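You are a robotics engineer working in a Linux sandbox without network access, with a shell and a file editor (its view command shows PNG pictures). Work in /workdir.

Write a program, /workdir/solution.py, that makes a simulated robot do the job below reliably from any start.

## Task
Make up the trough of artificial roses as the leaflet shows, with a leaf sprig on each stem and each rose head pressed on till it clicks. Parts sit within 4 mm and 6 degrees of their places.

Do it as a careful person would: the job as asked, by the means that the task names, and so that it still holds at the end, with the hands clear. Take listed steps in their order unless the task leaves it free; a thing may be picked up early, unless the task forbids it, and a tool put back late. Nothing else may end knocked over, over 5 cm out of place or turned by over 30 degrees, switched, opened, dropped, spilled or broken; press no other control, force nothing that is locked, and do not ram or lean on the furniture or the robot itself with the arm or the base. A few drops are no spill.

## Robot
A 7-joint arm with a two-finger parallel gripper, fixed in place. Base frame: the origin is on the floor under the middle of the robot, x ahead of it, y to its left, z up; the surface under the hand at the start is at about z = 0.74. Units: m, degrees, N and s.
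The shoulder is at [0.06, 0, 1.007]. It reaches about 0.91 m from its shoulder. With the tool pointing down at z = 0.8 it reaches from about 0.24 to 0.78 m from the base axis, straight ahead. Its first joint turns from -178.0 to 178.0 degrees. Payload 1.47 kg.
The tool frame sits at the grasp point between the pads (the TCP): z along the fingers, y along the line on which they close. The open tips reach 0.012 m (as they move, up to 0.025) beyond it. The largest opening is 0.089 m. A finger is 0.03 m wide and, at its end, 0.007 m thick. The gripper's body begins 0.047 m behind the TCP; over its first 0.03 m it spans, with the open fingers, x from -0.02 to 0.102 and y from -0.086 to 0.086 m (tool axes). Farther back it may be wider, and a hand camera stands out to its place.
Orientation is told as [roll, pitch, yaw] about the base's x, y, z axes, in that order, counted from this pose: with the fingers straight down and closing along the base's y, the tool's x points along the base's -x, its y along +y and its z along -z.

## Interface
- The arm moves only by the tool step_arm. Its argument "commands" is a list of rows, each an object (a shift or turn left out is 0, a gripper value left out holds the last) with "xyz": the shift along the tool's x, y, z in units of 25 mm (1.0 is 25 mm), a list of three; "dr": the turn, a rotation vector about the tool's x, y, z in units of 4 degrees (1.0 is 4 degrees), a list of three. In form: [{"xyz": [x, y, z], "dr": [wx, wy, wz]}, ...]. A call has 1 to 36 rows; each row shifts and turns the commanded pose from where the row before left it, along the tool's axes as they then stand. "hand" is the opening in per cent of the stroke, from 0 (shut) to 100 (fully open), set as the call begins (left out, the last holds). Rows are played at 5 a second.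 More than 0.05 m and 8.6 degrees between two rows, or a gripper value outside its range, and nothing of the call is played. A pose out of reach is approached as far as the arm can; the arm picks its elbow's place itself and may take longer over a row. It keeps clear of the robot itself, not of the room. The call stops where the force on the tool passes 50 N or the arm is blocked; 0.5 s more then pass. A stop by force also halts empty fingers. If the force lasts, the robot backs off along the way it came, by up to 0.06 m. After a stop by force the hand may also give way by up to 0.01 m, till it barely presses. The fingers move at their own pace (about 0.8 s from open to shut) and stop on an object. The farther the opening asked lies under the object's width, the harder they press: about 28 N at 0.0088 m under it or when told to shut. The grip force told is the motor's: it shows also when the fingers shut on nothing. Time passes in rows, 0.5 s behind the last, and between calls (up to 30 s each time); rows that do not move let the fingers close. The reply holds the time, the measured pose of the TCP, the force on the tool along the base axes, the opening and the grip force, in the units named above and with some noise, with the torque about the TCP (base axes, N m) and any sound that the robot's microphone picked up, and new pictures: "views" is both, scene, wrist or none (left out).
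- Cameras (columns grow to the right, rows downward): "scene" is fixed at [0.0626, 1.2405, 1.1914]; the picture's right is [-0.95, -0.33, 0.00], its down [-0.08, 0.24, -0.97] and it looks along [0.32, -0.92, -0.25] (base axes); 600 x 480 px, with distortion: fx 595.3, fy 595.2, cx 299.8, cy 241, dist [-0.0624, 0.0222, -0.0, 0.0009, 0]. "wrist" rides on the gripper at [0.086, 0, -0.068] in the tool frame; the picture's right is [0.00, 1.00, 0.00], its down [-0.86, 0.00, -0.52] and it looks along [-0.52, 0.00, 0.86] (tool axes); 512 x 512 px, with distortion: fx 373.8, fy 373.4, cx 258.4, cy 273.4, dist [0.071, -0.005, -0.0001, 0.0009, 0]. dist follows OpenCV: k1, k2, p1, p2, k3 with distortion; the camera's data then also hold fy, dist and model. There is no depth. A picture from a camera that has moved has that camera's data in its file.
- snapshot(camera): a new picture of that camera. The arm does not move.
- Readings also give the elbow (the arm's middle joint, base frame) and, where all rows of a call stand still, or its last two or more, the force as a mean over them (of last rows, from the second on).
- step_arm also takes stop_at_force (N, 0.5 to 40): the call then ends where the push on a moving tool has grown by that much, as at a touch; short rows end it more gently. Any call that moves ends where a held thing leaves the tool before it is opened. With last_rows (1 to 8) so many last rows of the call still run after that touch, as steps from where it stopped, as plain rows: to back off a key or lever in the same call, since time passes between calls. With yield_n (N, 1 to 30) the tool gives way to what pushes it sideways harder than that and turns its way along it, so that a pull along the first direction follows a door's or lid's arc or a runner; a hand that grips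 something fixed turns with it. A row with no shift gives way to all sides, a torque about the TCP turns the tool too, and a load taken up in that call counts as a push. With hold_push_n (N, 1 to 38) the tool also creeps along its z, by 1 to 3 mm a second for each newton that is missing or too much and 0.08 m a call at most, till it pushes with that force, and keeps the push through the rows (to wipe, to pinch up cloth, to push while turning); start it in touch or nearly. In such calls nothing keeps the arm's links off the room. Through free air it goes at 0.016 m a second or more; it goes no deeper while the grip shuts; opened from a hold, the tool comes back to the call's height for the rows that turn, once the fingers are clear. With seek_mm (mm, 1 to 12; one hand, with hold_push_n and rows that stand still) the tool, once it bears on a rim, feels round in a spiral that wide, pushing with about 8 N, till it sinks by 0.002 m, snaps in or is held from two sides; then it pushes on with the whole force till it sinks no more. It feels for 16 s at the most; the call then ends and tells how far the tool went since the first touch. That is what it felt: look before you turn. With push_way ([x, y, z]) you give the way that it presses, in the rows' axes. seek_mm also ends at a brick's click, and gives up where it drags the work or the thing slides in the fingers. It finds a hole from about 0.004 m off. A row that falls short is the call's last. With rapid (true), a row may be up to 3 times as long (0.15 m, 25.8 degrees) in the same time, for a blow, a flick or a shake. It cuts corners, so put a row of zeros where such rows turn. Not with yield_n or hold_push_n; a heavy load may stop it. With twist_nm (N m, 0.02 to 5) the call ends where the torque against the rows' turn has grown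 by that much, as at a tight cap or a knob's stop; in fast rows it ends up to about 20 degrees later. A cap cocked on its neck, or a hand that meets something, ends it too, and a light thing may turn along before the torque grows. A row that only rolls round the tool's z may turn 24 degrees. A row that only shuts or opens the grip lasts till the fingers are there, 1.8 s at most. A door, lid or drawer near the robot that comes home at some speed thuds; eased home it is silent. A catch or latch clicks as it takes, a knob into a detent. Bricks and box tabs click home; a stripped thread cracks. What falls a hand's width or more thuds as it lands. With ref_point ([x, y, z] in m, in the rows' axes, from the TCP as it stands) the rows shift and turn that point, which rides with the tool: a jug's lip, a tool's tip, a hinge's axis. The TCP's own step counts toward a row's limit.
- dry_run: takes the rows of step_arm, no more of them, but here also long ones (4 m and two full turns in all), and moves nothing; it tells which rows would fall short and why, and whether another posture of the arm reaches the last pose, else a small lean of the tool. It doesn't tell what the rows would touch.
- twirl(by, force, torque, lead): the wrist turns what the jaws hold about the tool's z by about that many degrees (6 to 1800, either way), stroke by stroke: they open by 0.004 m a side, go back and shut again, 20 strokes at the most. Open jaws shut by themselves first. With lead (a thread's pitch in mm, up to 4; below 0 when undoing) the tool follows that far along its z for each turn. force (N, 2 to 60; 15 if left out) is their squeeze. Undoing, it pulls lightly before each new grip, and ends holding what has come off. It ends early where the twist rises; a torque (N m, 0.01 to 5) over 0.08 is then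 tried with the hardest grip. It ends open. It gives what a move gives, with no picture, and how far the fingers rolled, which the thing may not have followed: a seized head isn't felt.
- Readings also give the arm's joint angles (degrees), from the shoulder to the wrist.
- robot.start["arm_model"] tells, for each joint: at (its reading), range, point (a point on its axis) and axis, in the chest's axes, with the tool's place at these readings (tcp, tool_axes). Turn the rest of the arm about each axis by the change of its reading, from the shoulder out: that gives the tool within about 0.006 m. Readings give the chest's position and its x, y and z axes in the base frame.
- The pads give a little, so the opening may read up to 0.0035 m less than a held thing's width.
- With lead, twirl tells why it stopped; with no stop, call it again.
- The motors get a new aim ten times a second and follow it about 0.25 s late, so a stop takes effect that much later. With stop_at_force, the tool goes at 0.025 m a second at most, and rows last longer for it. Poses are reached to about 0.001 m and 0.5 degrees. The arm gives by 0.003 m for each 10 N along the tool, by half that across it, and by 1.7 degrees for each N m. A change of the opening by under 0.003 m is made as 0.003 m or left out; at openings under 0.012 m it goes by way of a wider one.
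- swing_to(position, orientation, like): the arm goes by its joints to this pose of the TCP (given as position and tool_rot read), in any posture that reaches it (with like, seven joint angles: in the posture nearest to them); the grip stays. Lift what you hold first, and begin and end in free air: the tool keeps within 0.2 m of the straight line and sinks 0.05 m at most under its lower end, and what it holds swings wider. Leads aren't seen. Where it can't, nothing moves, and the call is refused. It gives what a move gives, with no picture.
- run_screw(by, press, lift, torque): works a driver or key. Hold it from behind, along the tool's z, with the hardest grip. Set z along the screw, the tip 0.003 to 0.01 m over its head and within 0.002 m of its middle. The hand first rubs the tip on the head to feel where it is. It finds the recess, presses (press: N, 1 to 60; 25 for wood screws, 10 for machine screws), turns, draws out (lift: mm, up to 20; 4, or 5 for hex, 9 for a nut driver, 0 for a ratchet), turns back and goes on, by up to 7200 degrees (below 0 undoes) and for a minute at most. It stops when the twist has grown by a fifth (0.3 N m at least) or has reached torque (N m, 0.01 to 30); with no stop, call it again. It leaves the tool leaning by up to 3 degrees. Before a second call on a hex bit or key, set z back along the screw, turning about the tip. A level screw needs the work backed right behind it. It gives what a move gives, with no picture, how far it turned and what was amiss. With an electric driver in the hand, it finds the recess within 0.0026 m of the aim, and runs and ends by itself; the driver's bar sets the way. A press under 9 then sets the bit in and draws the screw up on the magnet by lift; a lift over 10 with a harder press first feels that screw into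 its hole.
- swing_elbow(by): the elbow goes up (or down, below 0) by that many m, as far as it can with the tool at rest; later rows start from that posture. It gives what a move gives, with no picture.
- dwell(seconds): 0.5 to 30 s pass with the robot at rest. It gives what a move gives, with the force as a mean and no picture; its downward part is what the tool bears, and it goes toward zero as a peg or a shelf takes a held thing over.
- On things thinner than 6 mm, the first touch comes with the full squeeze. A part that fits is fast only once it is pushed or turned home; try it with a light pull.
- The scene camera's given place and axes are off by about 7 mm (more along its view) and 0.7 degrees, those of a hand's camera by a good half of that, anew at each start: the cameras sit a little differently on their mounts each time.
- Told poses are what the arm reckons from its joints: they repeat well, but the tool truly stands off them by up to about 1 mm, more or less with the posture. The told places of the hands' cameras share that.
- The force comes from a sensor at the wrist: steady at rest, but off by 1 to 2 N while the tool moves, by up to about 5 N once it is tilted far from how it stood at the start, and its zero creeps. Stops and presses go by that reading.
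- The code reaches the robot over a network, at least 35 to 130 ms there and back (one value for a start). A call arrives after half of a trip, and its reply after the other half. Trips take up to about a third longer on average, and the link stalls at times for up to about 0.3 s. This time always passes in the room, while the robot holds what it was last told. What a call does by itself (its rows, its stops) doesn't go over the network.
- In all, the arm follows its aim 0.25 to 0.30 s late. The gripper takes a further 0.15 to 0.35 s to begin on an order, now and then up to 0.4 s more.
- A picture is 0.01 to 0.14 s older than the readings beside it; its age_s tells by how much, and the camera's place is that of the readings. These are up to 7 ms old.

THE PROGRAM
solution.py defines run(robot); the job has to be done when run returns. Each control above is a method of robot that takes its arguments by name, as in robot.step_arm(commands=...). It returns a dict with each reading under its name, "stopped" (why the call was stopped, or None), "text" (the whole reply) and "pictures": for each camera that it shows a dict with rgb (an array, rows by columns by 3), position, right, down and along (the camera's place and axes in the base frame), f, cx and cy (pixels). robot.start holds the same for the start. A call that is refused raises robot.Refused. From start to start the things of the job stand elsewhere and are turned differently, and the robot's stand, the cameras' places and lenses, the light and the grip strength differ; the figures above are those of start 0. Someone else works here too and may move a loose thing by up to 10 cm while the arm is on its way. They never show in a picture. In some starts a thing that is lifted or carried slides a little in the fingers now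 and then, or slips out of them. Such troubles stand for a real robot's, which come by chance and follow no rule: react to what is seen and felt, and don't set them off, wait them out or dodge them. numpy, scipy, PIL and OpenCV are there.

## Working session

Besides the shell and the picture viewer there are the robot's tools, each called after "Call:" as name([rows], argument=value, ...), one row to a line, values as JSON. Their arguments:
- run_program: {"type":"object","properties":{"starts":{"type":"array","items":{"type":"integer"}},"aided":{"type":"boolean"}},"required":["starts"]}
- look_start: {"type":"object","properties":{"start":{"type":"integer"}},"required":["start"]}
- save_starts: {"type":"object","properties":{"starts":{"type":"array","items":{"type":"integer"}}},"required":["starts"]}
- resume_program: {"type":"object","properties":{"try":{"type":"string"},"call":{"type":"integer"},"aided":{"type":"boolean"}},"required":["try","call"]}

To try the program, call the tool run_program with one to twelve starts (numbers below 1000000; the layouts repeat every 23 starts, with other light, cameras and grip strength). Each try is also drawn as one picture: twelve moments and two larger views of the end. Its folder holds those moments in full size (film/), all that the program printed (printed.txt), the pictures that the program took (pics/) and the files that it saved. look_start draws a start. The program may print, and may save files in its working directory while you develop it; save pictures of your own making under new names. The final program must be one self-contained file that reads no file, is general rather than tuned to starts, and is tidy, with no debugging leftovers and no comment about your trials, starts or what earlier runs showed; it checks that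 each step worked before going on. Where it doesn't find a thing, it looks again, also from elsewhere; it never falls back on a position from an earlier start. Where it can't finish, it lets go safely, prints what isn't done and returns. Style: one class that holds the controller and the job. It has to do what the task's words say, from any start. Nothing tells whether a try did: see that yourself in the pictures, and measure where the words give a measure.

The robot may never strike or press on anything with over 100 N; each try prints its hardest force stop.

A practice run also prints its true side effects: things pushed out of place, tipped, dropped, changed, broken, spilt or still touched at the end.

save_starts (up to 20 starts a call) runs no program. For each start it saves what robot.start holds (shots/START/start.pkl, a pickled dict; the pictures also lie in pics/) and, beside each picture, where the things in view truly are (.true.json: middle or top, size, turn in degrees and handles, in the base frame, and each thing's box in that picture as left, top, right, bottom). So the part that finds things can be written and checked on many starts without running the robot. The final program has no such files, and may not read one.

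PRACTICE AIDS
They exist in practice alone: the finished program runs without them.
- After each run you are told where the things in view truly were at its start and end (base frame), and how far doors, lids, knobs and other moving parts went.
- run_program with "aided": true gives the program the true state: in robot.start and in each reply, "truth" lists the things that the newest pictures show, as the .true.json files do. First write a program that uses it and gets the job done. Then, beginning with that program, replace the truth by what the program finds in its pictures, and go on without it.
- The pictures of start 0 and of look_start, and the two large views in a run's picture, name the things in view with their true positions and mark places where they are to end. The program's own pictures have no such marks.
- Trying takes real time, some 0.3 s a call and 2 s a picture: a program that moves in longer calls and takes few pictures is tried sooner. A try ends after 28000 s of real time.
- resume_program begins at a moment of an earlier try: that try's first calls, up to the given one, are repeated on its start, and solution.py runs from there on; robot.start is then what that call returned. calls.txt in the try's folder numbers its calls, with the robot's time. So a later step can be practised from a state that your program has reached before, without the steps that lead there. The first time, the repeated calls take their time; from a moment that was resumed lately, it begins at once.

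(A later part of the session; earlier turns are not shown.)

```bash
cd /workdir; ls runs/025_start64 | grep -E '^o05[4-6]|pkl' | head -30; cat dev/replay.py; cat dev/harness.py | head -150
```

```text
o0541_exam_head.jpg
o0544_grasp_head.jpg
o0546_held_head.jpg
o0548_held_head.jpg
o0557_held_head.jpg
o0557_stem_stem.jpg
o0559_held_head.jpg
o0564_held_head.jpg
o0569_held_head.jpg
s0076_choose.pkl
s0076_map.pkl
s0115_choose.pkl
s0163_choose.pkl
s0202_choose.pkl
s0240_choose.pkl
s0287_choose.pkl
s0328_choose.pkl
s0369_choose.pkl
s0406_choose.pkl
s0442_choose.pkl
s0481_choose.pkl
s0532_choose.pkl
s0756_choose.pkl
s0756_map.pkl
s0809_choose.pkl
s0864_choose.pkl
s0952_choose.pkl
s1026_choose.pkl
s1026_map.pkl
import json,glob,os,pickle,numpy as np,cv2,time,sys
from rose import *
from data import save,overlay
class Fake:
    def __init__(s,start): s.start=start
    def snapshot(s,camera): return {'pictures':{'wrist':s.pic}}
def pics(run,a,b):
    out=[]
    for f in sorted(glob.glob(f'/workdir/runs/{run}/pics/*_wrist.json')):
        n=int(os.path.basename(f).split('_')[0])
        if a<=n<=b:
            d=json.load(open(f)); d['rgb']=cv2.imread(f[:-4]+'png')[:,:,::-1].copy(); d['n']=n; out.append(d)
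    return sorted(out,key=lambda d:d['n'])
def job(run):
    s=int(run.split('start')[1]); return RoseTrough(Fake(pickle.load(open(f'/workdir/shots/{s%23}/start.pkl','rb'))))
def views(j,run,a,b,width=.07):
    V=[]; j.width=width
    for p in pics(run,a,b):
        j.robot.pic=p; v=j.look(); v.n=p['n']; V.append(v)
    return V
def first(run,end,n=21):
    j=job(run); V=views(j,run,1,end); j.set_balance(V); j.trough=j.find_trough(V[-n-6:-6]); j.fit_trough(V,calibrate=True)
    return j,[v for v in V if abs(v.told[2,3]-1.2)<.01][-n:]
def state(run,n,tag='*'):
    f=sorted(glob.glob(f'/workdir/runs/{run}/s{n:04d}_{tag}.pkl'))[-1]
    j=RoseTrough.__new__(RoseTrough); d=pickle.load(open(f,'rb')); V=d.pop('views',None); vars(j).update(d); j.setbacks=[]; j.detours=0; j.sure_scenery=getattr(j,"sure_scenery",j.scenery); j.watch()
    if V:
        for v in V: j.develop(v)
    return j,V
"""dev only: logs what the job does against the truth (if aided) to log.txt"""
import time,pickle,traceback,numpy as np,cv2,rose
from rose import *
class Spy:
    def __init__(s,r): s._r=r; s.start=r.start; s.Refused=r.Refused; s.truth=[]; s.clock=0; s.n=0; s.last=None
    def __getattr__(s,k):
        f=getattr(s._r,k)
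        def g(**kw):
            try: rep=f(**kw)
            except s.Refused as e: s.job.log('REFUSED',k,e,'q',s.job.q.round(0),str(kw)[:200]); raise
            s.n+=1; s.clock=rep.get('clock',s.clock)
            if rep.get('truth'): s.truth=rep['truth']
            if k!='snapshot': s.last=rep
            heard=[l for l in rep['text'].split('\n') if l.startswith('heard')]
            if rep.get('stopped') or heard: s.job.log('   ',k,(rep.get('stopped') or '')[:70],*heard,rep.get('wrist_force'))
            return rep
        return g
def mm(x): return '['+' '.join('%.1f'%(1000*v) for v in x)+']'
class Job(RoseTrough):
    def __init__(s,r):
        s.f=open('log.txt','w'); spy=Spy(r); spy.job=s; s.nshot=0; super().__init__(spy)
    def log(s,*a): print(s.robot.n,'%.0fs'%s.robot.clock,*a,file=s.f,flush=True)
    def err(s,p,frame=None,rot=None):
        F=p.frame if frame is None else frame; c=apply(F,UP*p.length/2); C=[t for t in s.robot.truth if p.kind in t['name']]
        if not C: return ''
        t=min(C,key=lambda t:np.linalg.norm(c-t['centre'])); e=c-t['centre']; e=e if rot is None else e@rot
        return 'err%s tilt%.1f/%s'%(mm(e),angle(F[:3,2],UP),t['tilt'])+(' yaw%.1f'%wrap(bearing(F[:3,0])-t['yaw'],180) if p.kind=='sprig' else '')
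    def shot(s,tag,part,views):
        from data import overlay
        ims=[overlay(s,v,part,size=256) for v in views]; cv2.imwrite('o%04d_%s_%s.jpg'%(s.robot.n,tag,part.kind),np.hstack(ims)[:,:,::-1])
    def dump(s,tag,views=None):
        d={k:v for k,v in vars(s).items() if k not in('robot','f','obstacles')}
        if views: d['views']=[Bag(rgb=v.rgb,told=v.told,frame=v.frame,lens=v.lens,dist=v.dist,free=v.free) for v in views]
        d['truth']=s.robot.truth; pickle.dump(d,open('s%04d_%s.pkl'%(s.robot.n,tag),'wb'))
    def map_out(s,views,known=()):
        s.dump('map',views); super().map_out(views,known); s.log('MAP',len(views),'loose',len(s.loose),[ (p.name,middle(p).round(2).tolist(),round(p.borne,2),round(angle(p.frame[:3,2],UP))) for p in s.loose if p.borne<.75 or p.frame[2,2]<.8],'cam',mm(s.camera_error[:3,3]),'trough',mm(s.trough[:3,3]))
    def choose(s,kind,socket):
        t=time.time(); s.dump('choose'); p=super().choose(kind,socket); s.log('PLAN',p.part.name,'socket',p.goal.socket,middle(p.part).round(3),'cost %.1f theta %.0f'%(p.cost,angle(p.grip[:3,2],-UP)),'%.0fs'%(time.time()-t),'bold'*(s.scenery is s.sure_scenery)); return p
    def examine(s,part,views):
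        try: return super().examine(part,views)
        finally: s.log(' examine',len(views),part.name,'b%.2f'%part.borne,s.err(part)); s.shot('exam',part,views)
    def fit(s,part,views,spread,*a,**k):
        f=part.frame; b=super().fit(part,views,spread,*a,**k)
        if tuple(spread)[:3]==(.002,.002,.001): s.log(' atgrasp b%.2f'%b,mm(part.frame[:3,3]-f[:3,3]),s.err(part)); s.shot('grasp',part,views)
        return b
    def feel_held(s,views):
        f=s.held.frame; super().feel_held(views); h=s.held
        s.log(' held b%.2f w%.1f g%.0f'%(h.borne,s.width*1000,s.robot.last['gripper_force']),'shift',mm(h.frame[:3,3]-f[:3,3]),'%.1fdeg'%gap(f,h.frame)[1],s.err(h,s.tool@h.frame,s.tool[:3,:3])); s.shot('held',h,[v.in_hand for v in views])
    def colour_of(s,head,views):
        r=super().colour_of(head,views)
        if len(views)<=4 and head.variant!='white' and r:
            spots=apply(head.frame,lathe((0.005,0.036),(0.01,0.034),(0.013,0.03),(0.017,0.036))); t=np.full(3,1e-6)
            for v in views:
                c,seen=s.sample(v,v.rgb,spots); c=c*s.balance; t+=(seen*s.sample(v,v.petal,spots)[0])@c
            s.log(' TINT',r,'%.2f'%np.log(t[2]/t[1]))
        return r
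    def refit_stem(s,stem,views):
        b=super().refit_stem(stem,views); s.log(' stem',len(views),'b%.2f'%b,s.err(stem)); s.shot('stem',stem,views); return b
    def slide_down(s,seat,depth):
        r=super().slide_down(seat,depth); s.log(' slide short %.1f'%(r*1000),'F',s.force); return r
    def press(s,k):
        s.tr=[]; r=super().press(k); s.log(' press',s.clicked,'%.0f'%r,'F',s.force,' '.join(s.tr)); s.tr=None; return r
    def play(s,*a,**k):
        r=super().play(*a,**k)
        if getattr(s,'tr',None) is not None: s.tr.append('%.1f/%.0f'%(s.tool[2,3]*1000%100,s.force[2]))
        return r
    def confirm(s,part,views):
        r=super().confirm(part,views); s.shot('check',part,views)
        s.log('CHECK',r,part.name,part.socket,'b%.2f'%part.borne,'off',mm(apply(inverse(s.trough),middle(part))-[PITCH*(part.socket-2),0,s.goal_for(part.kind,part.socket).frames[0][2,3]+middle(part)[2]-part.frame[2,3]-s.trough[2,3]]),s.err(part),'yawoff %.1f'%wrap(bearing(part.frame[:3,0])-bearing(s.trough[:3,1]),180) if part.kind=='sprig' else ''); return r
    def mend(s,part):
        s.log('MEND',part.name,part.socket); super().mend(part)
    def set_down(s):
        s.log('SETDOWN',s.held.name); super().set_down()
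    def review(s):
        s.log('REVIEW'); super().review()
class Faulty(Job):
    """dev only: lets parts fall on purpose, to practise the recovery"""
    def __init__(s,r):
        super().__init__(r); import os,flags; s.rng=np.random.default_rng(int(os.getcwd().split('start')[1])); s.count=Counter(); s.dropping=False
        s.when={k:set(s.rng.choice(5,n,replace=False)) for k,n in flags.DROPS.items()}; s.nopress=flags.NOPRESS
    def carry_to(s,goal):
        k=s.held.kind; key=(k,goal.socket); s.dropping=goal.socket in s.when.get(k,()) and not s.count[key]; s.count[key]+=1
        s.left=s.rng.uniform(.1,.9)*np.linalg.norm((goal.frames[0][:3,3]-s.tool[:3,3])[:2])
        try: return super().carry_to(goal)
        finally: s.dropping=False
    def go(s,frames,**o):
        if s.dropping:
            run=np.cumsum([np.linalg.norm((b-a)[:2,3]) for a,b in zip([s.aim]+frames,frames)])
            if run[-1]>s.left:
                super().go(frames[:int(np.searchsorted(run,s.left))+1]); name=s.held.name; s.log('DROP',name,(s.tool@s.held.frame)[:3,3].round(3)); s.held=None
                s.play([s.aim],hand=100*(s.width+.014)/STROKE); s.play([s.aim],hand=0); raise RuntimeError(f'the {name} was let fall')
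            s.left-=run[-1]
        super().go(frames,**o)
    def press(s,k):
        if s.held and k in s.nopress: s.log('NOPRESS'); return 0
        return super().press(k)
def final(T):
    tr=[t for t in T if 'trough' in t['name']]
    if not tr: return ''
    c,yaw=np.array(tr[0]['centre']),tr[0]['yaw']; S=[c+PITCH*k*level(yaw) for k in range(-2,3)]; W={}
    for t in T:
        for kind,z in (('stem',.841),('sprig',.861),('head',.919)):
            if t['name'].endswith(kind):
                k=np.argmin([np.linalg.norm((s-t['centre'])[:2]) for s in S]); dz=t['centre'][2]-z-(2-abs(k-2))*(.0125 if kind=='stem' else .025)
                e=[1000*np.linalg.norm((S[k]-t['centre'])[:2]),abs(1000*dz),t['tilt'],abs(wrap(t['yaw']-yaw-90,180))*(kind=='sprig')]; W[kind]=np.maximum(W.get(kind,0),e)
    return ' '.join(f'{k}{np.round(v,1).tolist()}' for k,v in W.items())
def tb():
    t=traceback.format_exc()
    return '' if t.startswith('NoneType') else ' @'+'<'.join(f.name for f in traceback.extract_tb(__import__('sys').exc_info()[2])[::-1][:6])
def run(robot):
    import flags; j=(Faulty if flags.DROPS or flags.NOPRESS else Job)(robot); rose.print=lambda *a:(j.log('PRINT',*a,tb()),print(*a))
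    try: j.run()
    except Exception: j.log(traceback.format_exc()); print('CRASH')
    j.log('FINAL',final(j.robot.truth))
    j.log('END',__import__('resource').getrusage(0).ru_maxrss//1024,'MB')
```

```bash
cd /workdir/dev; cat src/00_head.py; cat src/50_fit.py
```

```text
"""Makes up the trough of artificial roses: stems, then leaf sprigs, then rose heads."""
from collections import Counter
from types import SimpleNamespace as Bag

import cv2
import numpy as np
from scipy import ndimage, optimize, spatial
from scipy.sparse import csgraph
from scipy.spatial.transform import Rotation

UP = np.array([0.0, 0.0, 1.0])
TOOL_DOWN = np.diag([-1.0, 1.0, -1.0])
TABLE = 0.74
UNSEEN_TOP = 1.02
STROKE = 0.089
FOAM = 0.811
RIM = 0.814
TROUGH_HALF = np.array([0.1675, 0.04])
PITCH = 0.07
RING = 0.008
LEAFLET = {"stem": ("short", "medium", "long", "medium", "short"), "sprig": ("leaf",) * 5,
           "head": ("white", "pink", "purple", "pink", "white")}
NEXT = {"stem": "sprig", "sprig": "head", "head": None}
STEM_LENGTHS = {"short": 0.135, "medium": 0.16, "long": 0.185}
COLLAR = 0.058
SOCKET_FLOOR = 0.774
STAND_FLOOR, STAND_TOP = 0.746, 0.768
LYING = 64
WIDTHS = {"stem": 0.0059, "sprig": 0.014, "head": 0.041}
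OPENINGS = {"stem": 0.02, "sprig": 0.025, "head": 0.054}
DEPTHS = {"stem": FOAM - SOCKET_FLOOR, "sprig": COLLAR, "head": 0.012}
# For a held part: how freely it is fitted (m, rad), and along which of these six it may have slid how far.
SLIDES = {"stem": ((0.0012, 0.0003, 0.0005, 0.003, 0.03, 0.001), 4, np.arange(-0.45, 0.46, 0.06)),
          "sprig": ((0.0003, 0.0003, 0.002, 0.003, 0.03, 0.1), 5, (-0.25, 0.25)),
          "head": ((0.0012, 0.0003, 0.003, 0.003, 0.02, 0.001), 2, (-0.008, 0.008))}
SURVEYS = ((range(-60, 61, 15), (0.48, 0.58, 0.68)), (range(-58, 60, 13), (0.41, 0.52, 0.63, 0.74)))
WIDEST_BEARING = 112
FIRM_PUSH = 26
STANDOFF = 0.06
HOVER = 0.022
CARD_WIDTH, CARD_HEIGHT, CARD_LEAN = 0.42, 0.305, 60


def unit(v):
    v = np.asarray(v, float)
    return v / np.maximum(np.linalg.norm(v, axis=-1, keepdims=True), 1e-12)


def level(degrees):
    """The level unit vector with this bearing."""
    a = np.radians(degrees)
    return np.array([np.cos(a), np.sin(a), 0.0])


def bearing(v):
    return np.degrees(np.arctan2(v[1], v[0]))


def wrap(degrees, period=360.0):
    return (degrees + period / 2) % period - period / 2


def angle(a, b):
    return np.degrees(np.arccos(np.clip(unit(a) @ unit(b), -1, 1)))


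def turn(axis, degrees):
    return Rotation.from_rotvec(unit(axis) * np.radians(degrees)).as_matrix()


def axes(z, x=None):
    """The rotation with this z whose x lies as near to the given x as it can."""
    z = unit(z)
    x = np.eye(3)[np.argmin(np.abs(z))] if x is None else np.asarray(x, float)
    x = unit(x - z * (x @ z))
    return np.column_stack([x, np.cross(z, x), z])


def pose(rot=np.eye(3), at=(0.0, 0.0, 0.0)):
    out = np.eye(4)
    out[:3, :3], out[:3, 3] = rot, at
    return out


def shifted(frame, by):
    return pose(frame[:3, :3], frame[:3, 3] + by)


def drawn_back(tool, by=STANDOFF):
    return shifted(tool, -by * tool[:3, 2])


def nudged(frame, twist):
    """The frame shifted and turned (a rotation vector) along its own axes."""
    return frame @ pose(Rotation.from_rotvec(twist[3:6]).as_matrix(), twist[:3])


def inverse(frame):
    return pose(frame[:3, :3].T, -frame[:3, :3].T @ frame[:3, 3])


def apply(frame, points):
    return np.asarray(points, float) @ frame[:3, :3].T + frame[:3, 3]


def apply_all(frames, point):
    return frames[:, :3, :3] @ point + frames[:, :3, 3]


def gap(a, b):
    """The distance (m) and the angle (degrees) between two frames."""
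    cosine = (np.trace(a[:3, :3].T @ b[:3, :3]) - 1) / 2
    return np.linalg.norm(a[:3, 3] - b[:3, 3]), np.degrees(np.arccos(np.clip(cosine, -1, 1)))


def between(a, b, count):
    """Frames along the straight way from a to b, without a."""
    vector = Rotation.from_matrix(a[:3, :3].T @ b[:3, :3]).as_rotvec()
    return [pose(a[:3, :3] @ Rotation.from_rotvec(vector * t).as_matrix(), a[:3, 3] + t * (b[:3, 3] - a[:3, 3]))
            for t in np.arange(1, count + 1) / count]


def spun(frame, step=15):
    """The frame turned once round its own z, in such steps."""
    return np.array([frame @ pose(turn(UP, a)) for a in range(0, 360, step)])


def lathe(*profile):
    """Points on the rings (radius, height) of a turned shape."""
    ring = np.array([level(a) for a in range(0, 360, 15)])
    return np.vstack([radius * ring + height * UP for radius, height in profile])


def new_part(kind, variant, frame, floor=TABLE, borne=0.0):
    """A part with its convex pieces (what it looks like) and its balls (the room it takes), from its foot up."""
    if kind == "stem":
        length = STEM_LENGTHS[variant]
        collar = length - COLLAR
        pieces = [("plant", lathe((0.002, 0), (0.0029, 0.002), (0.0029, length - 0.002), (0.002, length))),
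                  ("plant", lathe((0.003, collar - 0.005), (0.0052, collar - 0.001), (0.0052, collar)))]
        balls = [(0, 0, z, 0.004) for z in np.linspace(0.004, length - 0.004, 24)]
    elif kind == "sprig":
        length = 0.02
        leaf = np.array([(0.007, 0.002, 0.005), (0.0095, 0.0068, 0.0065), (0.014, 0.0105, 0.008), (0.021, 0.012, 0.0098),
                         (0.028, 0.0105, 0.0103), (0.035, 0.0065, 0.0098), (0.043, 0.0, 0.0087)])
        leaf = np.vstack([leaf, leaf * [1, -1, 1]])
        pieces = [("plant", lathe((0.0055, 0), (0.0069, 0.0015), (0.0069, length))), ("plant", leaf),
                  ("plant", leaf * [-1, 1, 1]), ("bore", lathe((0.0037, 0))), ("bore", lathe((0.0037, length)))]
        balls = [(0, 0, 0.007, 0.008), (0, 0, 0.013, 0.008)] + [
            (side * x, y, 0.009, 0.006) for side in (-1, 1)
            for x, y in ((0.016, 0.006), (0.016, -0.006), (0.027, 0.005), (0.027, -0.005), (0.037, 0))]
    else:
        length = 0.044
        pieces = [("plant", lathe((0.0053, 0), (0.0053, 0.009))), ("plant", lathe((0.0053, 0.009), (0.009, 0.0163))),
                  ("pale" if variant == "white" else "petal",
                   lathe((0.009, 0.0152), (0.0153, 0.0192), (0.0184, 0.024), (0.0204, 0.031), (0.0214, 0.038),
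                         (0.02, 0.0415), (0.014, 0.044)))]
        balls = [(0, 0, 0.006, 0.007), (0, 0, 0.026, 0.018)] + [(*(0.01 * level(a))[:2], 0.033, 0.012) for a in range(0, 360, 60)]
    return Bag(kind=kind, variant=variant, name=f"{variant} {kind}", length=length, pieces=pieces,
               balls=np.array(balls), frame=frame, floor=floor, borne=borne, socket=None)


def moved(part, frame, **changes):
    return Bag(**{**vars(part), "frame": frame, **changes})


def middle(part):
    return apply(part.frame, UP * part.length * (0.7 if part.kind == "head" else 0.5))


class RoseTrough:
    """The robot's controller, its eyes and the job."""

    def __init__(self, robot):
        self.robot = robot
        model, chest = robot.start["arm_model"], np.array(robot.start["chest position"])
        self.model_angles = np.array(model["at"])
        self.model_points = np.array(model["point"]) + chest
        self.model_axes = unit(model["axis"])
        tool_axes = Rotation.from_matrix(np.array(model["tool_axes"]).T).as_matrix()
        self.model_tool = pose(tool_axes, np.array(model["tcp"]) + chest)
        self.limits = np.array(model["range"])
        self.shoulder = self.model_points[0]
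        self.trough, self.table, self.held, self.clicked = None, None, None, False
        self.read(robot.start)
        self.aim = self.tool
        self.mount = inverse(self.tool) @ self.told_camera(robot.start["pictures"]["wrist"])
        self.camera_error = np.eye(4)
        self.balance = np.ones(3, np.float32)
        self.random = np.random.default_rng(0)
        self.loose, self.placed, self.fastened = [], [], set()
        self.scenery = self.sure_scenery = -9 * UP[None]
        self.ground = UNSEEN_TOP
        self.stale, self.surveys, self.setbacks, self.detours = True, 0, [], 0
        self.way_out, self.opening = None, self.width
        self.watch()

    # ---------------------------------------------------------------- fitting a part's shape to pictures

    def outline(self, view, part):
        """Points on the part's outline in this view, their outward directions in the picture and their pieces' looks."""
        eye = apply(inverse(part.frame), view.frame[:3, 3])
        hulls = []
        for looks, points in part.pieces:
            if looks == "bore" and (eye - points[0]) @ UP * (points[0, 2] - part.length / 2) <= 0:
                continue
            uv = self.pixels(view, apply(part.frame, points))
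            order = cv2.convexHull(uv.astype(np.float32), returnPoints=False)[:, 0]
            sides = np.roll(uv[order], -1, 0) - uv[order]
            hulls.append(Bag(looks=looks, points=points[order], uv=uv[order], lengths=np.linalg.norm(sides, axis=1),
                             normals=unit(sides[:, ::-1] * [1, -1]), depth=np.linalg.norm(points.mean(0) - eye)))
        found = []
        for hull in hulls:
            run = np.r_[0, np.cumsum(np.minimum(hull.lengths, 2 + hull.lengths / 3))]
            at = np.linspace(0, run[-1], int(np.clip(run[-1] / 2, 8, 70)), endpoint=False)
            side = np.searchsorted(run, at, "right") - 1
            share = ((at - run[side]) / (run[side + 1] - run[side]))[:, None]
            points = apply(part.frame, hull.points[side] * (1 - share) + np.roll(hull.points, -1, 0)[side] * share)
            uv, shown = self.pixels(view, points), points[:, 2] > part.floor - 0.004
            for other in hulls:
                hides = other.looks == hull.looks or other.depth < hull.depth
                if other is not hull and hides and "bore" not in (hull.looks, other.looks):
                    shown &= np.max(uv @ other.normals.T - np.sum(other.uv * other.normals, 1), 1) > 1
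            found.append((points[shown], hull.normals[side][shown], np.full(shown.sum(), hull.looks)))
        return [np.concatenate(column) for column in zip(*found)]

    def edges(self, view, part, reach):
        """For each outline point in sight: the point, its direction, the picture's edge across it and that edge's worth."""
        points, normals, looks = self.outline(view, part)
        uv = self.pixels(view, points)
        inside = np.all((uv > 2) & (uv < np.array(view.free.shape[::-1]) - 3), 1)
        inside[inside] = view.free[tuple(uv[inside, ::-1].round().astype(int).T)] > 0
        if inside.sum() < 6:
            return None
        points, normals, looks, uv = points[inside], normals[inside], looks[inside], uv[inside]
        scale = view.lens[0, 0] / np.linalg.norm(points.mean(0) - view.frame[:3, 3])
        span = int(np.clip(reach * scale, 2, 30)) + 1
        margin = int(np.clip(0.008 * scale, 6, 24))
        steps = np.arange(-span - 7, span + margin + 2)
        across = (uv[:, None] + normals[:, None] * steps[:, None]).astype(np.float32)
        along = lambda image: self.lookup(image, across)
        ahead = lambda rows, by: np.roll(rows, -by, 1)
        colour = along(view.rgb) * self.balance
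        grey = ndimage.uniform_filter1d(colour.mean(2), 7, axis=1)
        change = ahead(colour, 1) - ahead(colour, -1)
        brighter = change.mean(2)
        contrast = np.sqrt(brighter ** 2 + 4 * change.var(2)) / (grey + 0.047)
        strength = contrast / (contrast + 0.15)
        fits = np.where(brighter > 0, 1.0, 0.0)
        for name in set(looks) - {"bore"}:
            own = along(getattr(view, name))
            beyond = ahead(own, 2)
            if name == "pale":
                # Pale petals are no other colour than the table; their outline is the last strong edge.
                beyond = np.max([ahead(strength, by) for by in range(4, margin + 1)], 0) / (strength + 0.01)
            fits[looks == name] = (np.maximum(ahead(own, -2), ahead(own, -3)) * np.maximum(1 - 0.8 * beyond, 0))[looks == name]
        crest = (contrast >= ahead(contrast, 1)) & (contrast >= ahead(contrast, -1)) & (along(view.free) > 0)
        worth = strength * fits * crest * (np.abs(steps) <= span)
        best, rows = np.argmax(worth * np.exp(-0.7 * (steps / span) ** 2), 1).clip(1), np.arange(len(uv))
        offset = steps[best] - 1 + self.peak(contrast[rows[:, None], best[:, None] + [-1, 0, 1]])
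        return Bag(view=view, points=points, normals=normals, uv=uv + normals * offset[:, None], offset=offset,
                   scale=scale, worth=np.clip(worth[rows, best] / 0.15 - 0.5, 0, 1))

    def fit(self, part, views, spread, pivot=None, reaches=(0.008, 0.005, 0.003, 0.002, 0.0012, 0.0012)):
        """Moves the part's frame onto its edges in the views; spread (m, rad) tells how freely, along the pivot's axes.

        Returns the share of the outline that the better views bear out, and sets part.evidence.
        """
        pivot = pose(part.frame[:3, :3], middle(part)) if pivot is None else pivot
        own, twist, spread = inverse(pivot) @ part.frame, np.zeros(6), np.array(spread, float)
        for reach in reaches:
            found = [edges for edges in (self.edges(view, part, reach) for view in views) if edges]
            if not found:
                break
            rows, misses, weights, limits = [], [], [], []
            here = nudged(pivot, twist)
            for edges in found:
                arms = edges.points - here[:3, 3]
                moves = [np.broadcast_to(axis, arms.shape) for axis in here[:3, :3].T]
                moves += [np.cross(axis, arms) for axis in here[:3, :3].T]
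                shifts = self.pixels(edges.view, edges.points + 1e-4 * np.array(moves)) - self.pixels(edges.view, edges.points)
                rows.append(np.sum(shifts * edges.normals, 2).T / 1e-4)
                misses.append(edges.offset)
                weights.append(edges.worth / (1 + (0.0006 * edges.scale) ** 2) / 3)
                limits.append(np.full(len(arms), 0.5 + reach * edges.scale / 3))
            rows, misses, weights, limits = map(np.concatenate, (rows, misses, weights, limits))
            step = np.zeros(6)
            for _ in range(4):
                weight = weights / (1 + ((misses - rows @ step) / limits) ** 2)
                step = np.linalg.solve(rows.T * weight @ rows + np.diag(spread ** -2),
                                       rows.T * weight @ misses - twist / spread ** 2)
            twist += step
            part.frame = nudged(pivot, twist) @ own
        borne = [edges.worth * (np.abs(edges.offset) < 1 + 0.0007 * edges.scale) for edges in found]
        part.evidence = sum(np.sum(hits - 0.4) for hits in borne)
        shares = sorted((hits.sum() / max(len(hits), 25) for hits in borne), reverse=True)
        return float(np.mean(shares[:(len(shares) + 1) // 2])) if shares else 0.0
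```

```bash
cd /workdir/runs/025_start64; python3 -c "
import cv2,numpy as np
fs=['o0544_grasp_head.jpg','o0546_held_head.jpg','o0548_held_head.jpg','o0559_held_head.jpg']
ims=[cv2.resize(cv2.imread(f)[:,:256],(384,384)) for f in fs]
raw=[cv2.resize(cv2.imread(f'pics/{n}_wrist.png'),(384,384)) for n in ('543','545','547','558') if __import__('os').path.exists(f'pics/{n}_wrist.png')]
print(len(raw))
top=np.hstack(ims)
cv2.imwrite('/workdir/dev/a.png',top if len(raw)<4 else np.vstack([top,np.hstack(raw)]))
"; ls pics | grep -E '^5[45]' | grep png | tr '\n' ' '; sed -n '543,550p' calls.txt | cut -c1-150
```

```text
3
540_wrist.png 543_wrist.png 545_wrist.png 547_wrist.png 549_wrist.png 551_wrist.png 543 670.7 s step_arm
544 670.8 s snapshot
545 672.8 s step_arm
546 672.9 s snapshot
547 675.1 s step_arm
548 675.2 s snapshot
549 677.0 s step_arm
550 681.5 s step_arm
```

View /workdir/dev/a.png

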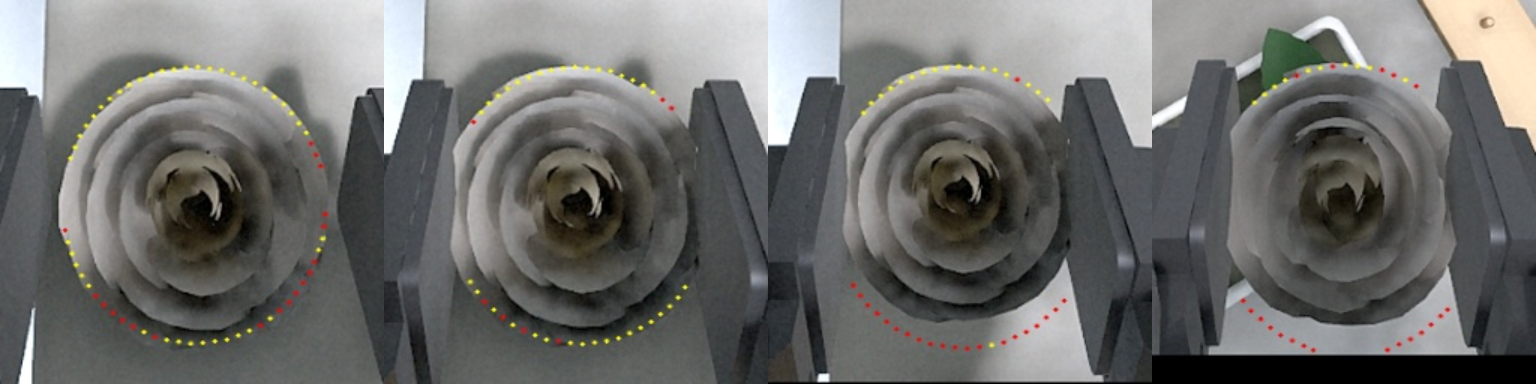

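```bash
cd /workdir/dev; cat src/20_move.py; sed -n '555,566p' ../runs/025_start64/calls.txt | cut -c1-200
```

```text
    # ---------------------------------------------------------------- moving

    def read(self, reply):
        """Takes in the readings; a part that has left the fingers is a setback."""
        rot = Rotation.from_euler("xyz", reply["tool_rot"], degrees=True).as_matrix() @ TOOL_DOWN
        self.tool = pose(rot, reply["position"])
        self.q = np.array(reply["joint angles"], float)
        self.width = reply["grip_width"]
        self.force = np.array(reply["wrist_force"])
        self.clicked = self.clicked or any(word in reply["text"].partition("heard")[2] for word in ("snap", "click"))
        stopped = reply["stopped"]
        if stopped:
            self.aim = self.tool
        if self.held and ("left the tool" in (stopped or "") or self.width < 0.3 * WIDTHS[self.held.kind]):
            name, self.held = self.held.name, None
            raise RuntimeError(f"the {name} slipped out of the fingers")
        return stopped

    def play(self, frames, **options):
        """Sends the tool through these frames, one row each where a row goes that far. Returns why it stopped, or None."""
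        frames = [frame for a, b in zip([self.aim, *frames], frames)
                  for frame in between(a, b, int(np.max(np.divide(gap(a, b), (0.045, 8)))) + 1)]
        for first in range(0, len(frames), 36):
            rows = []
            for frame in frames[first:first + 36]:
                step = inverse(self.aim) @ frame
                spin = np.degrees(Rotation.from_matrix(step[:3, :3]).as_rotvec())
                rows.append({"xyz": (step[:3, 3] / 0.025).tolist(), "dr": (spin / 4).tolist()})
                self.aim = frame
            stopped = self.read(self.robot.step_arm(commands=rows, **options))
            if stopped:
                return stopped
        return None

    def go(self, frames, **options):
        """Plays frames that nothing should stop."""
        stopped = self.play(frames, **options)
        if stopped:
            raise RuntimeError(stopped)

    def line(self, target, pace=0.025, **options):
        distance, degrees = gap(self.aim, target)
        self.go(between(self.aim, target, int(max(distance / pace, degrees / 7)) + 1), **options)

    def settle(self, target):
        """Goes straight to the target and takes out what the arm falls short of it."""
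        self.line(target, 0.015)
        if gap(self.tool, target)[0] > 0.0004:
            self.go([shifted(self.aim, target[:3, 3] - self.tool[:3, 3])])

    def trace(self, a, b):
        """Leads the tool, row by row, along the way it takes between these joint angles."""
        tools = self.chain(np.linspace(a, b, 30))[2]
        length, degrees = np.sum([gap(*pair) for pair in zip(tools, tools[1:])], 0)
        self.go(list(self.chain(np.linspace(a, b, int(max(length / 0.025, degrees / 7)) + 2)[1:])[2]))

    def swing(self, a, b):
        """Goes by the joints from the one posture to the other, or else by rows."""
        target = self.chain(b)[2][0]
        rpy = Rotation.from_matrix(target[:3, :3] @ TOOL_DOWN).as_euler("xyz", degrees=True)
        try:
            reply = self.robot.swing_to(position=target[:3, 3].tolist(), orientation=rpy.tolist(), like=b.tolist())
        except self.robot.Refused:
            self.trace(a, b)
            return
        self.aim = target
        if self.read(reply):
            raise RuntimeError(reply["stopped"])

    def grip(self, width):
        self.opening = width or self.opening
        self.play([self.aim], hand=float(np.clip(100 * width / STROKE, 0, 100)))
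555 684.5 s snapshot
556 685.8 s step_arm
557 685.8 s snapshot
558 687.5 s step_arm
559 687.5 s snapshot
560 688.6 s step_arm
561 689.6 s step_arm
562 691.2 s step_arm
563 692.0 s step_arm
564 692.1 s snapshot
565 693.0 s step_arm
566 693.8 s step_arm
```

```bash
cd /workdir/dev; cat src/70_plan.py
```

```text
    # ---------------------------------------------------------------- keeping clear

    def hand_balls(self, width):
        """Balls (x, y, z, radius) that take up the hand's room at this opening."""
        y, z = self.knuckle(width)
        pad, tip = width / 2, z + 0.061
        corner = 0.035 - 0.091j + (y - 0.035 + (z + 0.091) * 1j) * (0.0435 + 0.018j) / (0.0355 + 0.042j)
        finger = [(x, pad + 0.0035, tip - back, 0.004) for x in (-0.011, -0.004, 0.004, 0.011) for back in (0.004, 0.012)]
        finger += [(x, pad + out, tip, 0.0) for x in (-0.015, 0.015) for out in (0.0, 0.007)]
        finger += [(x, pad + 0.007, tip - back, 0.009) for x in (-0.008, 0.008) for back in (0.024, 0.038)]
        finger += [(0, pad + 0.014, tip - 0.052, 0.016), (0, y, z, 0.015), (0, corner.real, corner.imag, 0.014),
                   (0, corner.real / 2 + 0.0175, corner.imag / 2 - 0.0455, 0.018), (0, 0.028, -0.068, 0.026),
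                   (0, 0.016, -0.105, 0.042), (0, 0.01, -0.14, 0.044)]
        body = [(0, 0, -0.068, 0.026), (0.089, 0, -0.074, 0.028), (0.062, 0, -0.098, 0.018), (-0.052, 0, -0.105, 0.03),
                (0, 0, -0.18, 0.054), (0, 0, -0.22, 0.054), (0, 0, -0.26, 0.056)]
        return np.vstack([finger, np.array(finger) * [1, -1, 1, 1], body])

    @staticmethod
    def balls_of(part):
        return np.c_[apply(part.frame, part.balls[:, :3]), part.balls[:, 3]]

    def watch(self, *apart):
        """Gathers what the arm has to keep clear of: everything known but these parts."""
        points = [self.scenery]
        if self.trough is not None:
            x, y = (np.linspace(-half, half, int(half / 0.0025)) for half in TROUGH_HALF)
            foam = np.array([(a, b, 0) for a in x for b in y])
            walls = foam[np.any(np.abs(foam[:, :2]) > TROUGH_HALF - 0.006, 1)]
            points += [apply(self.trough, foam)] + [apply(self.trough, walls + UP * (z - FOAM)) for z in np.arange(RIM, TABLE, -0.005)]
        globe = unit(np.random.default_rng(0).normal(size=(80, 3)))
        for part in self.loose + self.placed:
            if not any(part is other for other in apart):
                points += [ball[:3] + ball[3] * globe[:int(ball[3] * 4500)] for ball in self.balls_of(part)]
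        self.obstacles = spatial.cKDTree(np.vstack(points))

    def clearance(self, q, width, held=None):
        """For each row of joint angles, the least gap between the arm, with what it holds, and all else."""
        joints, directions, tools = self.chain(q)
        balls = self.hand_balls(width) if held is None else np.vstack([self.hand_balls(width), self.balls_of(held)])
        forearm = joints[:, None, 4] - directions[:, None, 4] * np.arange(5)[:, None] * 0.06
        centres = np.hstack([np.swapaxes(tools[:, :3, :3] @ balls[:, :3].T + tools[:, :3, 3:], 1, 2), forearm])
        radii = np.r_[balls[:, 3], np.full(5, 0.075)]
        gaps = centres[..., 2] - self.ground
        for group, reach in ((radii < 0.02, 0.04), (radii >= 0.02, 0.1)):
            gaps[:, group] = np.minimum(gaps[:, group], self.obstacles.query(centres[:, group], distance_upper_bound=reach)[0])
        from_column = np.linalg.norm((centres - self.shoulder)[:, :-3, :2], axis=2) - 0.085
        return np.minimum(np.min(gaps - radii, 1), np.min(from_column - radii[:-3], 1)).clip(max=0.02)

    def inland(self, points):
        """How far inside the table's edge these points lie."""
        return -np.max(points[..., :2] @ self.table[:, :2].T + self.table[:, 2], -1)

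    def route(self, goal):
        """Joint angles that lead clear of everything to the goal; a held part stays low and over the table."""
        start, levers = self.q, np.array([0.7, 0.7, 0.3, 0.6, 0.3, 0.35, 0.12])
        count = 260
        share = np.clip(self.random.uniform(-0.4, 1.4, (count, 1)) + self.random.normal(0, 0.25, (count, 1)) * (np.arange(7) > 3), 0, 1)
        seeds = start + share * (goal - start)
        tools = self.chain(seeds)[2]
        tools[:, :2, 3] += self.random.normal(0, 1, (count, 2)) * self.random.choice([0.005, 0.04, 0.1], (count, 1))
        tools[:, 2, 3] += self.random.uniform(0, 1, count) ** 1.5 * np.maximum(1.16 - tools[:, 2, 3], 0.06)
        vias, reached = self.solve(tools, seeds)
        nodes = np.vstack([start, goal, vias[reached]])
        room = self.clearance(nodes, self.width, self.held)
        useful = (room > 0.014) | (np.arange(len(nodes)) < 2)
        nodes, room = nodes[useful], room[useful]
        burden = np.ones(len(nodes))
        if self.held:
            centres = apply_all(self.chain(nodes)[2], middle(self.held))
            burden += 8 * (centres[:, 2] - TABLE) + 60 * np.maximum(0, 0.08 - self.inland(centres))
        lengths = np.linalg.norm(np.radians(nodes[:, None] - nodes) * levers, axis=2)
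        costs = lengths * (burden[:, None] + burden) / 2 + 0.06
        clear = set()
        for _ in range(600):
            total, before = csgraph.dijkstra(costs, indices=0, return_predecessors=True)
            if not np.isfinite(total[1]):
                break
            way = [1]
            while way[0]:
                way.insert(0, before[way[0]])
            for a, b in zip(way, way[1:]):
                if (a, b) not in clear:
                    run = np.linspace(0, lengths[a, b], int(lengths[a, b] / 0.01) + 3)
                    needed = np.minimum(np.minimum(room[a] + 0.1 * run, room[b] + 0.1 * run[::-1]) - 0.002, 0.012)
                    if np.any(self.clearance(np.linspace(nodes[a], nodes[b], len(run)), self.width, self.held) < needed):
                        costs[a, b] = costs[b, a] = 0
                        break
                    clear.add((a, b))
            else:
                return nodes[way]
        return None

    def travel(self, target, like=None):
        """Brings the tool to the target by a clear way."""
        goal, reached = self.solve(target, like)
        way = next((way for way in (self.route(goal[0]) for _ in range(3)) if way is not None), None) if reached[0] else None
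        if way is None:
            raise RuntimeError("there is no clear way")
        for a, b in zip(way, way[1:]):
            if self.held:
                self.trace(a, b)
            else:
                length = np.linalg.norm(np.diff(self.chain(np.linspace(a, b, 30))[2][:, :3, 3], axis=0), axis=1).sum()
                stops = np.linspace(a, b, int(max(length / 0.3, np.abs(b - a).max() / 100)) + 2)
                for leg in zip(stops, stops[1:]):
                    self.swing(*leg)

    def nearby(self, target, margin=0.006):
        """Whether the tool can go straight to the target."""
        q, reached = self.solve(between(self.aim, target, int(gap(self.aim, target)[0] / 0.012) + 1), self.q)
        margin = min(margin, self.clearance(self.q, self.width, self.held)[0] - 0.002)
        return reached.all() and self.clearance(q, self.width, self.held).min() > margin

    # ---------------------------------------------------------------- choosing grips

    def grips(self, part):
        """Ways to hold the part, best first: a cost and the tool's frame in the part's, to be turned about the part's axis."""
        tip = self.knuckle(WIDTHS[part.kind])[1] + 0.061
        heights = {"stem": part.length - np.array([0.018, 0.04, 0.082, 0.115]), "sprig": [0.016, 0.0035], "head": [0.036, 0.032]}[part.kind]
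        spots = ((0, 0.016, 0.0), (0, 0.009, 0.5), (0.008, 0.007, 1.0), (0, 0.0045, 2.0), (0.011, 0.004, 3.0), (0, 0.003, 4.0),
                 (0.011, 0.003, 4.5))
        found = []
        for rank, height in enumerate(heights):
            for tilt in (0, 10, 20, 30, 40, 50, 60, 75, 90, 105, 120, 130, 140, 150, 165, 180):
                for side in {1, -1 if tilt % 180 else 1}:
                    rot = turn([0, 1, 0], side * tilt) @ np.diag([1.0, -1, -1])
                    for across, back, cost in spots:
                        for x in {across, -across}:
                            frame = pose(rot, UP * height - rot @ [x, 0, tip - back])
                            corners = apply(frame, [(-0.015, 0, tip), (0.015, 0, tip)])[:, 2]
                            if part.kind == "stem":
                                fits = tilt <= 90 and (rank == 0 or tilt >= 50)
                            elif part.kind == "sprig":
                                fits = tilt <= 90 and corners.min() > 0.0098 if rank == 0 else tilt >= 90 and corners.max() < 0.009
                            else:
                                fits = back > 0.005
                            if fits:
                                found.append((tilt / 15 + cost + rank + 0.3 * (side < 0), frame))
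        return sorted(found, key=lambda entry: entry[0])

    def judge(self, tools, shifts, width):
        """The cost (inf where it can't be done) and joint angles of each tool frame, passed through with these shifts."""
        q, reached = self.solve(tools)
        cost, room = np.full(len(tools), np.inf), np.full(len(tools), 0.02)
        alive = np.flatnonzero(reached & (np.abs(q[:, 6]) < 163) & (q[:, 5] > -75) & (q[:, 3] < 162))
        for shift in [np.zeros(3), *shifts]:
            moved = tools.copy()
            moved[:, :3, 3] += shift
            if len(alive):
                there, reached = self.solve(moved[alive], q[alive])
                room[alive] = np.minimum(room[alive], self.clearance(there, width))
                alive = alive[reached & (room[alive] > 0.0004) & (np.abs(there - q[alive]).max(1) < 60)]
        strain = np.maximum(0, 42 - q[:, 3]) / 8 + np.maximum(0, 20 - np.abs(q[:, 5])) / 15 + np.abs(q[:, 6] / 150) ** 3
        cost[alive] = (strain + 6 * np.maximum(0, 1 - room / 0.008) ** 2)[alive]
        return cost, q

    @staticmethod
    def lift_of(part):
        """The shift that takes a loose part off what it rests on."""
        return (part.frame[:3, 2] if part.frame[2, 2] > 0.8 else UP) * (0.04 if part.socket is None else 0.0)

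    def pick_costs(self, part, grips):
        self.watch(part, self.part_at("stem", part.socket))
        tools = part.frame @ grips
        back, lift = -STANDOFF * tools[:, :3, 2], self.lift_of(part)
        return self.judge(tools, [back / 3, back * 2 / 3, back, lift / 2, lift], OPENINGS[part.kind])

    def place_costs(self, part, grip, goal):
        tools = goal.frames @ grip
        back, rise = -STANDOFF * tools[:, :3, 2], UP * goal.rise
        cost, q = self.judge(tools, [rise / 2, rise, back / 2, back], OPENINGS[part.kind])
        apt_to_pivot = part.kind == "head" and goal.stem is not None and angle(grip[:3, 2], -UP) > 80
        return cost + goal.costs + 18 * apt_to_pivot, q

    def ease_of(self, part):
        """The least cost of picking the part up where it lies."""
        best = np.inf
        for cost, grip in self.grips(part):
            if cost >= best:
                break
            best = min(best, cost + self.pick_costs(part, spun(np.eye(4)) @ grip)[0].min())
        return best

    def plan(self, part, goal):
        """The best grip for taking the part from where it lies to the goal, or None; setbacks make it vary."""
        spins = spun(np.eye(4))
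        best = Bag(cost=np.inf)
        for cost, grip in self.grips(part):
            if cost >= best.cost:
                break
            picks, q = self.pick_costs(part, spins @ grip)
            picks += self.random.uniform(0, len(self.setbacks), len(picks))
            if part.kind == "sprig":
                picks += 1.5 * np.abs(spins[:, 1, 0])
            self.watch(part, goal.stem)
            for k in np.argsort(picks)[:None if part.kind == "sprig" else 1]:
                if cost + picks[k] < best.cost:
                    turned = spins[k] @ grip if part.kind == "sprig" else grip
                    total = cost + picks[k] + self.place_costs(part, turned, goal)[0].min()
                    if total < best.cost:
                        best = Bag(cost=total, part=part, goal=goal, grip=spins[k] @ grip, q=q[k])
        return best if np.isfinite(best.cost) else None
```

```bash
cd /workdir/runs; python3 - <<'E'
import glob,re,numpy as np
rows=[]
for f in sorted(glob.glob('02[2-5]_start*/log.txt'))+sorted(glob.glob('018_start*/log.txt')):
    name=None;k=0
    for l in open(f):
        m=re.search(r'PLAN (\w+) (\w+) socket (\w+).*theta (\d+)',l)
        if m: name=m.groups();k=0
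        m=re.search(r'held b([\d.]+) w([\d.]+) g\d+ shift \[(.*?)\] ([\d.]+)deg err\[(.*?)\] tilt([\d.]+)/(\d+)',l)
        if m and name and name[1]=='head':
            sh=np.array(m.group(3).split(),float);e=np.array(m.group(5).split(),float)
            rows.append((f[:11],l.split()[0],name[0],int(name[3]),k,float(m.group(1)),sh,e,float(m.group(6)),int(m.group(7))));k+=1
print(len(rows),len({(r[0]) for r in rows}),sum(r[4]==0 for r in rows))
from collections import Counter
print(sorted(Counter((r[2]=='white',r[3]) for r in rows if r[4]==0).items()))
for r in rows:
    if r[4]<4 and (np.linalg.norm(r[6])>3 or np.linalg.norm(r[7]*[1,1,.6])>3.2 or abs(r[8]-r[9])>3): print(*r)
E
```

```text
521 24 130
[((False, 0), 53), ((False, 10), 6), ((False, 20), 3), ((False, 30), 3), ((False, 40), 2), ((False, 60), 3), ((False, 75), 1), ((False, 105), 2), ((False, 120), 3), ((False, 130), 3), ((False, 150), 1), ((True, 0), 34), ((True, 10), 3), ((True, 20), 8), ((True, 30), 1), ((True, 40), 3), ((True, 120), 1)]
022_start24 811 purple 0 2 0.88 [-1.4  0.3 -3.4] [-0.4  1.  -0. ] 0.6 3
022_start52 509 white 0 3 0.51 [ 1.7  0.2 -2.7] [ 0.4  0.2 -3.3] 0.6 1
023_start34 784 white 20 2 0.8 [-1.6  0.4 -4.8] [-0.7  0.5  0.6] 0.8 2
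023_start47 1465 pink 10 0 0.69 [ 0. -0.  0.] [ 3.3  0.  -3. ] 71.0 63
023_start47 1467 pink 10 1 0.71 [-0. -0.  0.] [ 2.9 -0.4 -1.9] 71.0 63
024_start43 494 white 0 2 0.76 [-0.8 -0.1 -4.9] [-1.1 -0.2  0.1] 0.5 0
025_start64 548 white 40 1 0.89 [ 6.3 -0.  -8.2] [ 6.2  0.6 -9.8] 0.4 0
025_start64 557 white 40 2 0.87 [ 0.4  0.1 -5. ] [  4.8  -0.2 -10.2] 0.4 4
025_start64 559 white 40 3 0.78 [0.3 0.  0. ] [  5.9  -0.8 -10.1] 0.5 4
025_start65 612 pink 0 2 0.88 [ 0.5  0.2 -4.7] [-0.2 -1.  -1.3] 0.3 3
025_start70 807 pink 40 2 0.93 [ 0.6 -0.2 -0.6] [ 1.   0.5 -2.3] 0.2 4
025_start70 809 pink 40 3 0.9 [-0.1  0.2  0.1] [ 1.1  0.4 -1.9] 0.3 5
025_start71 766 pink 40 0 1.0 [-0.  0.  0.] [-0.1 -0.1 -0.3] 60.0 64
025_start71 768 pink 40 1 1.0 [-0.3  0.   0.2] [-0.6 -0.4 -0. ] 60.0 64
025_start71 778 pink 40 2 1.0 [-0.2 -0.  -2.6] [ 0.3  0.6 -1.7] 0.1 4
025_start71 780 pink 40 3 1.0 [-0.1  0.   0.1] [ 0.5  0.2 -0.9] 0.1 4
```

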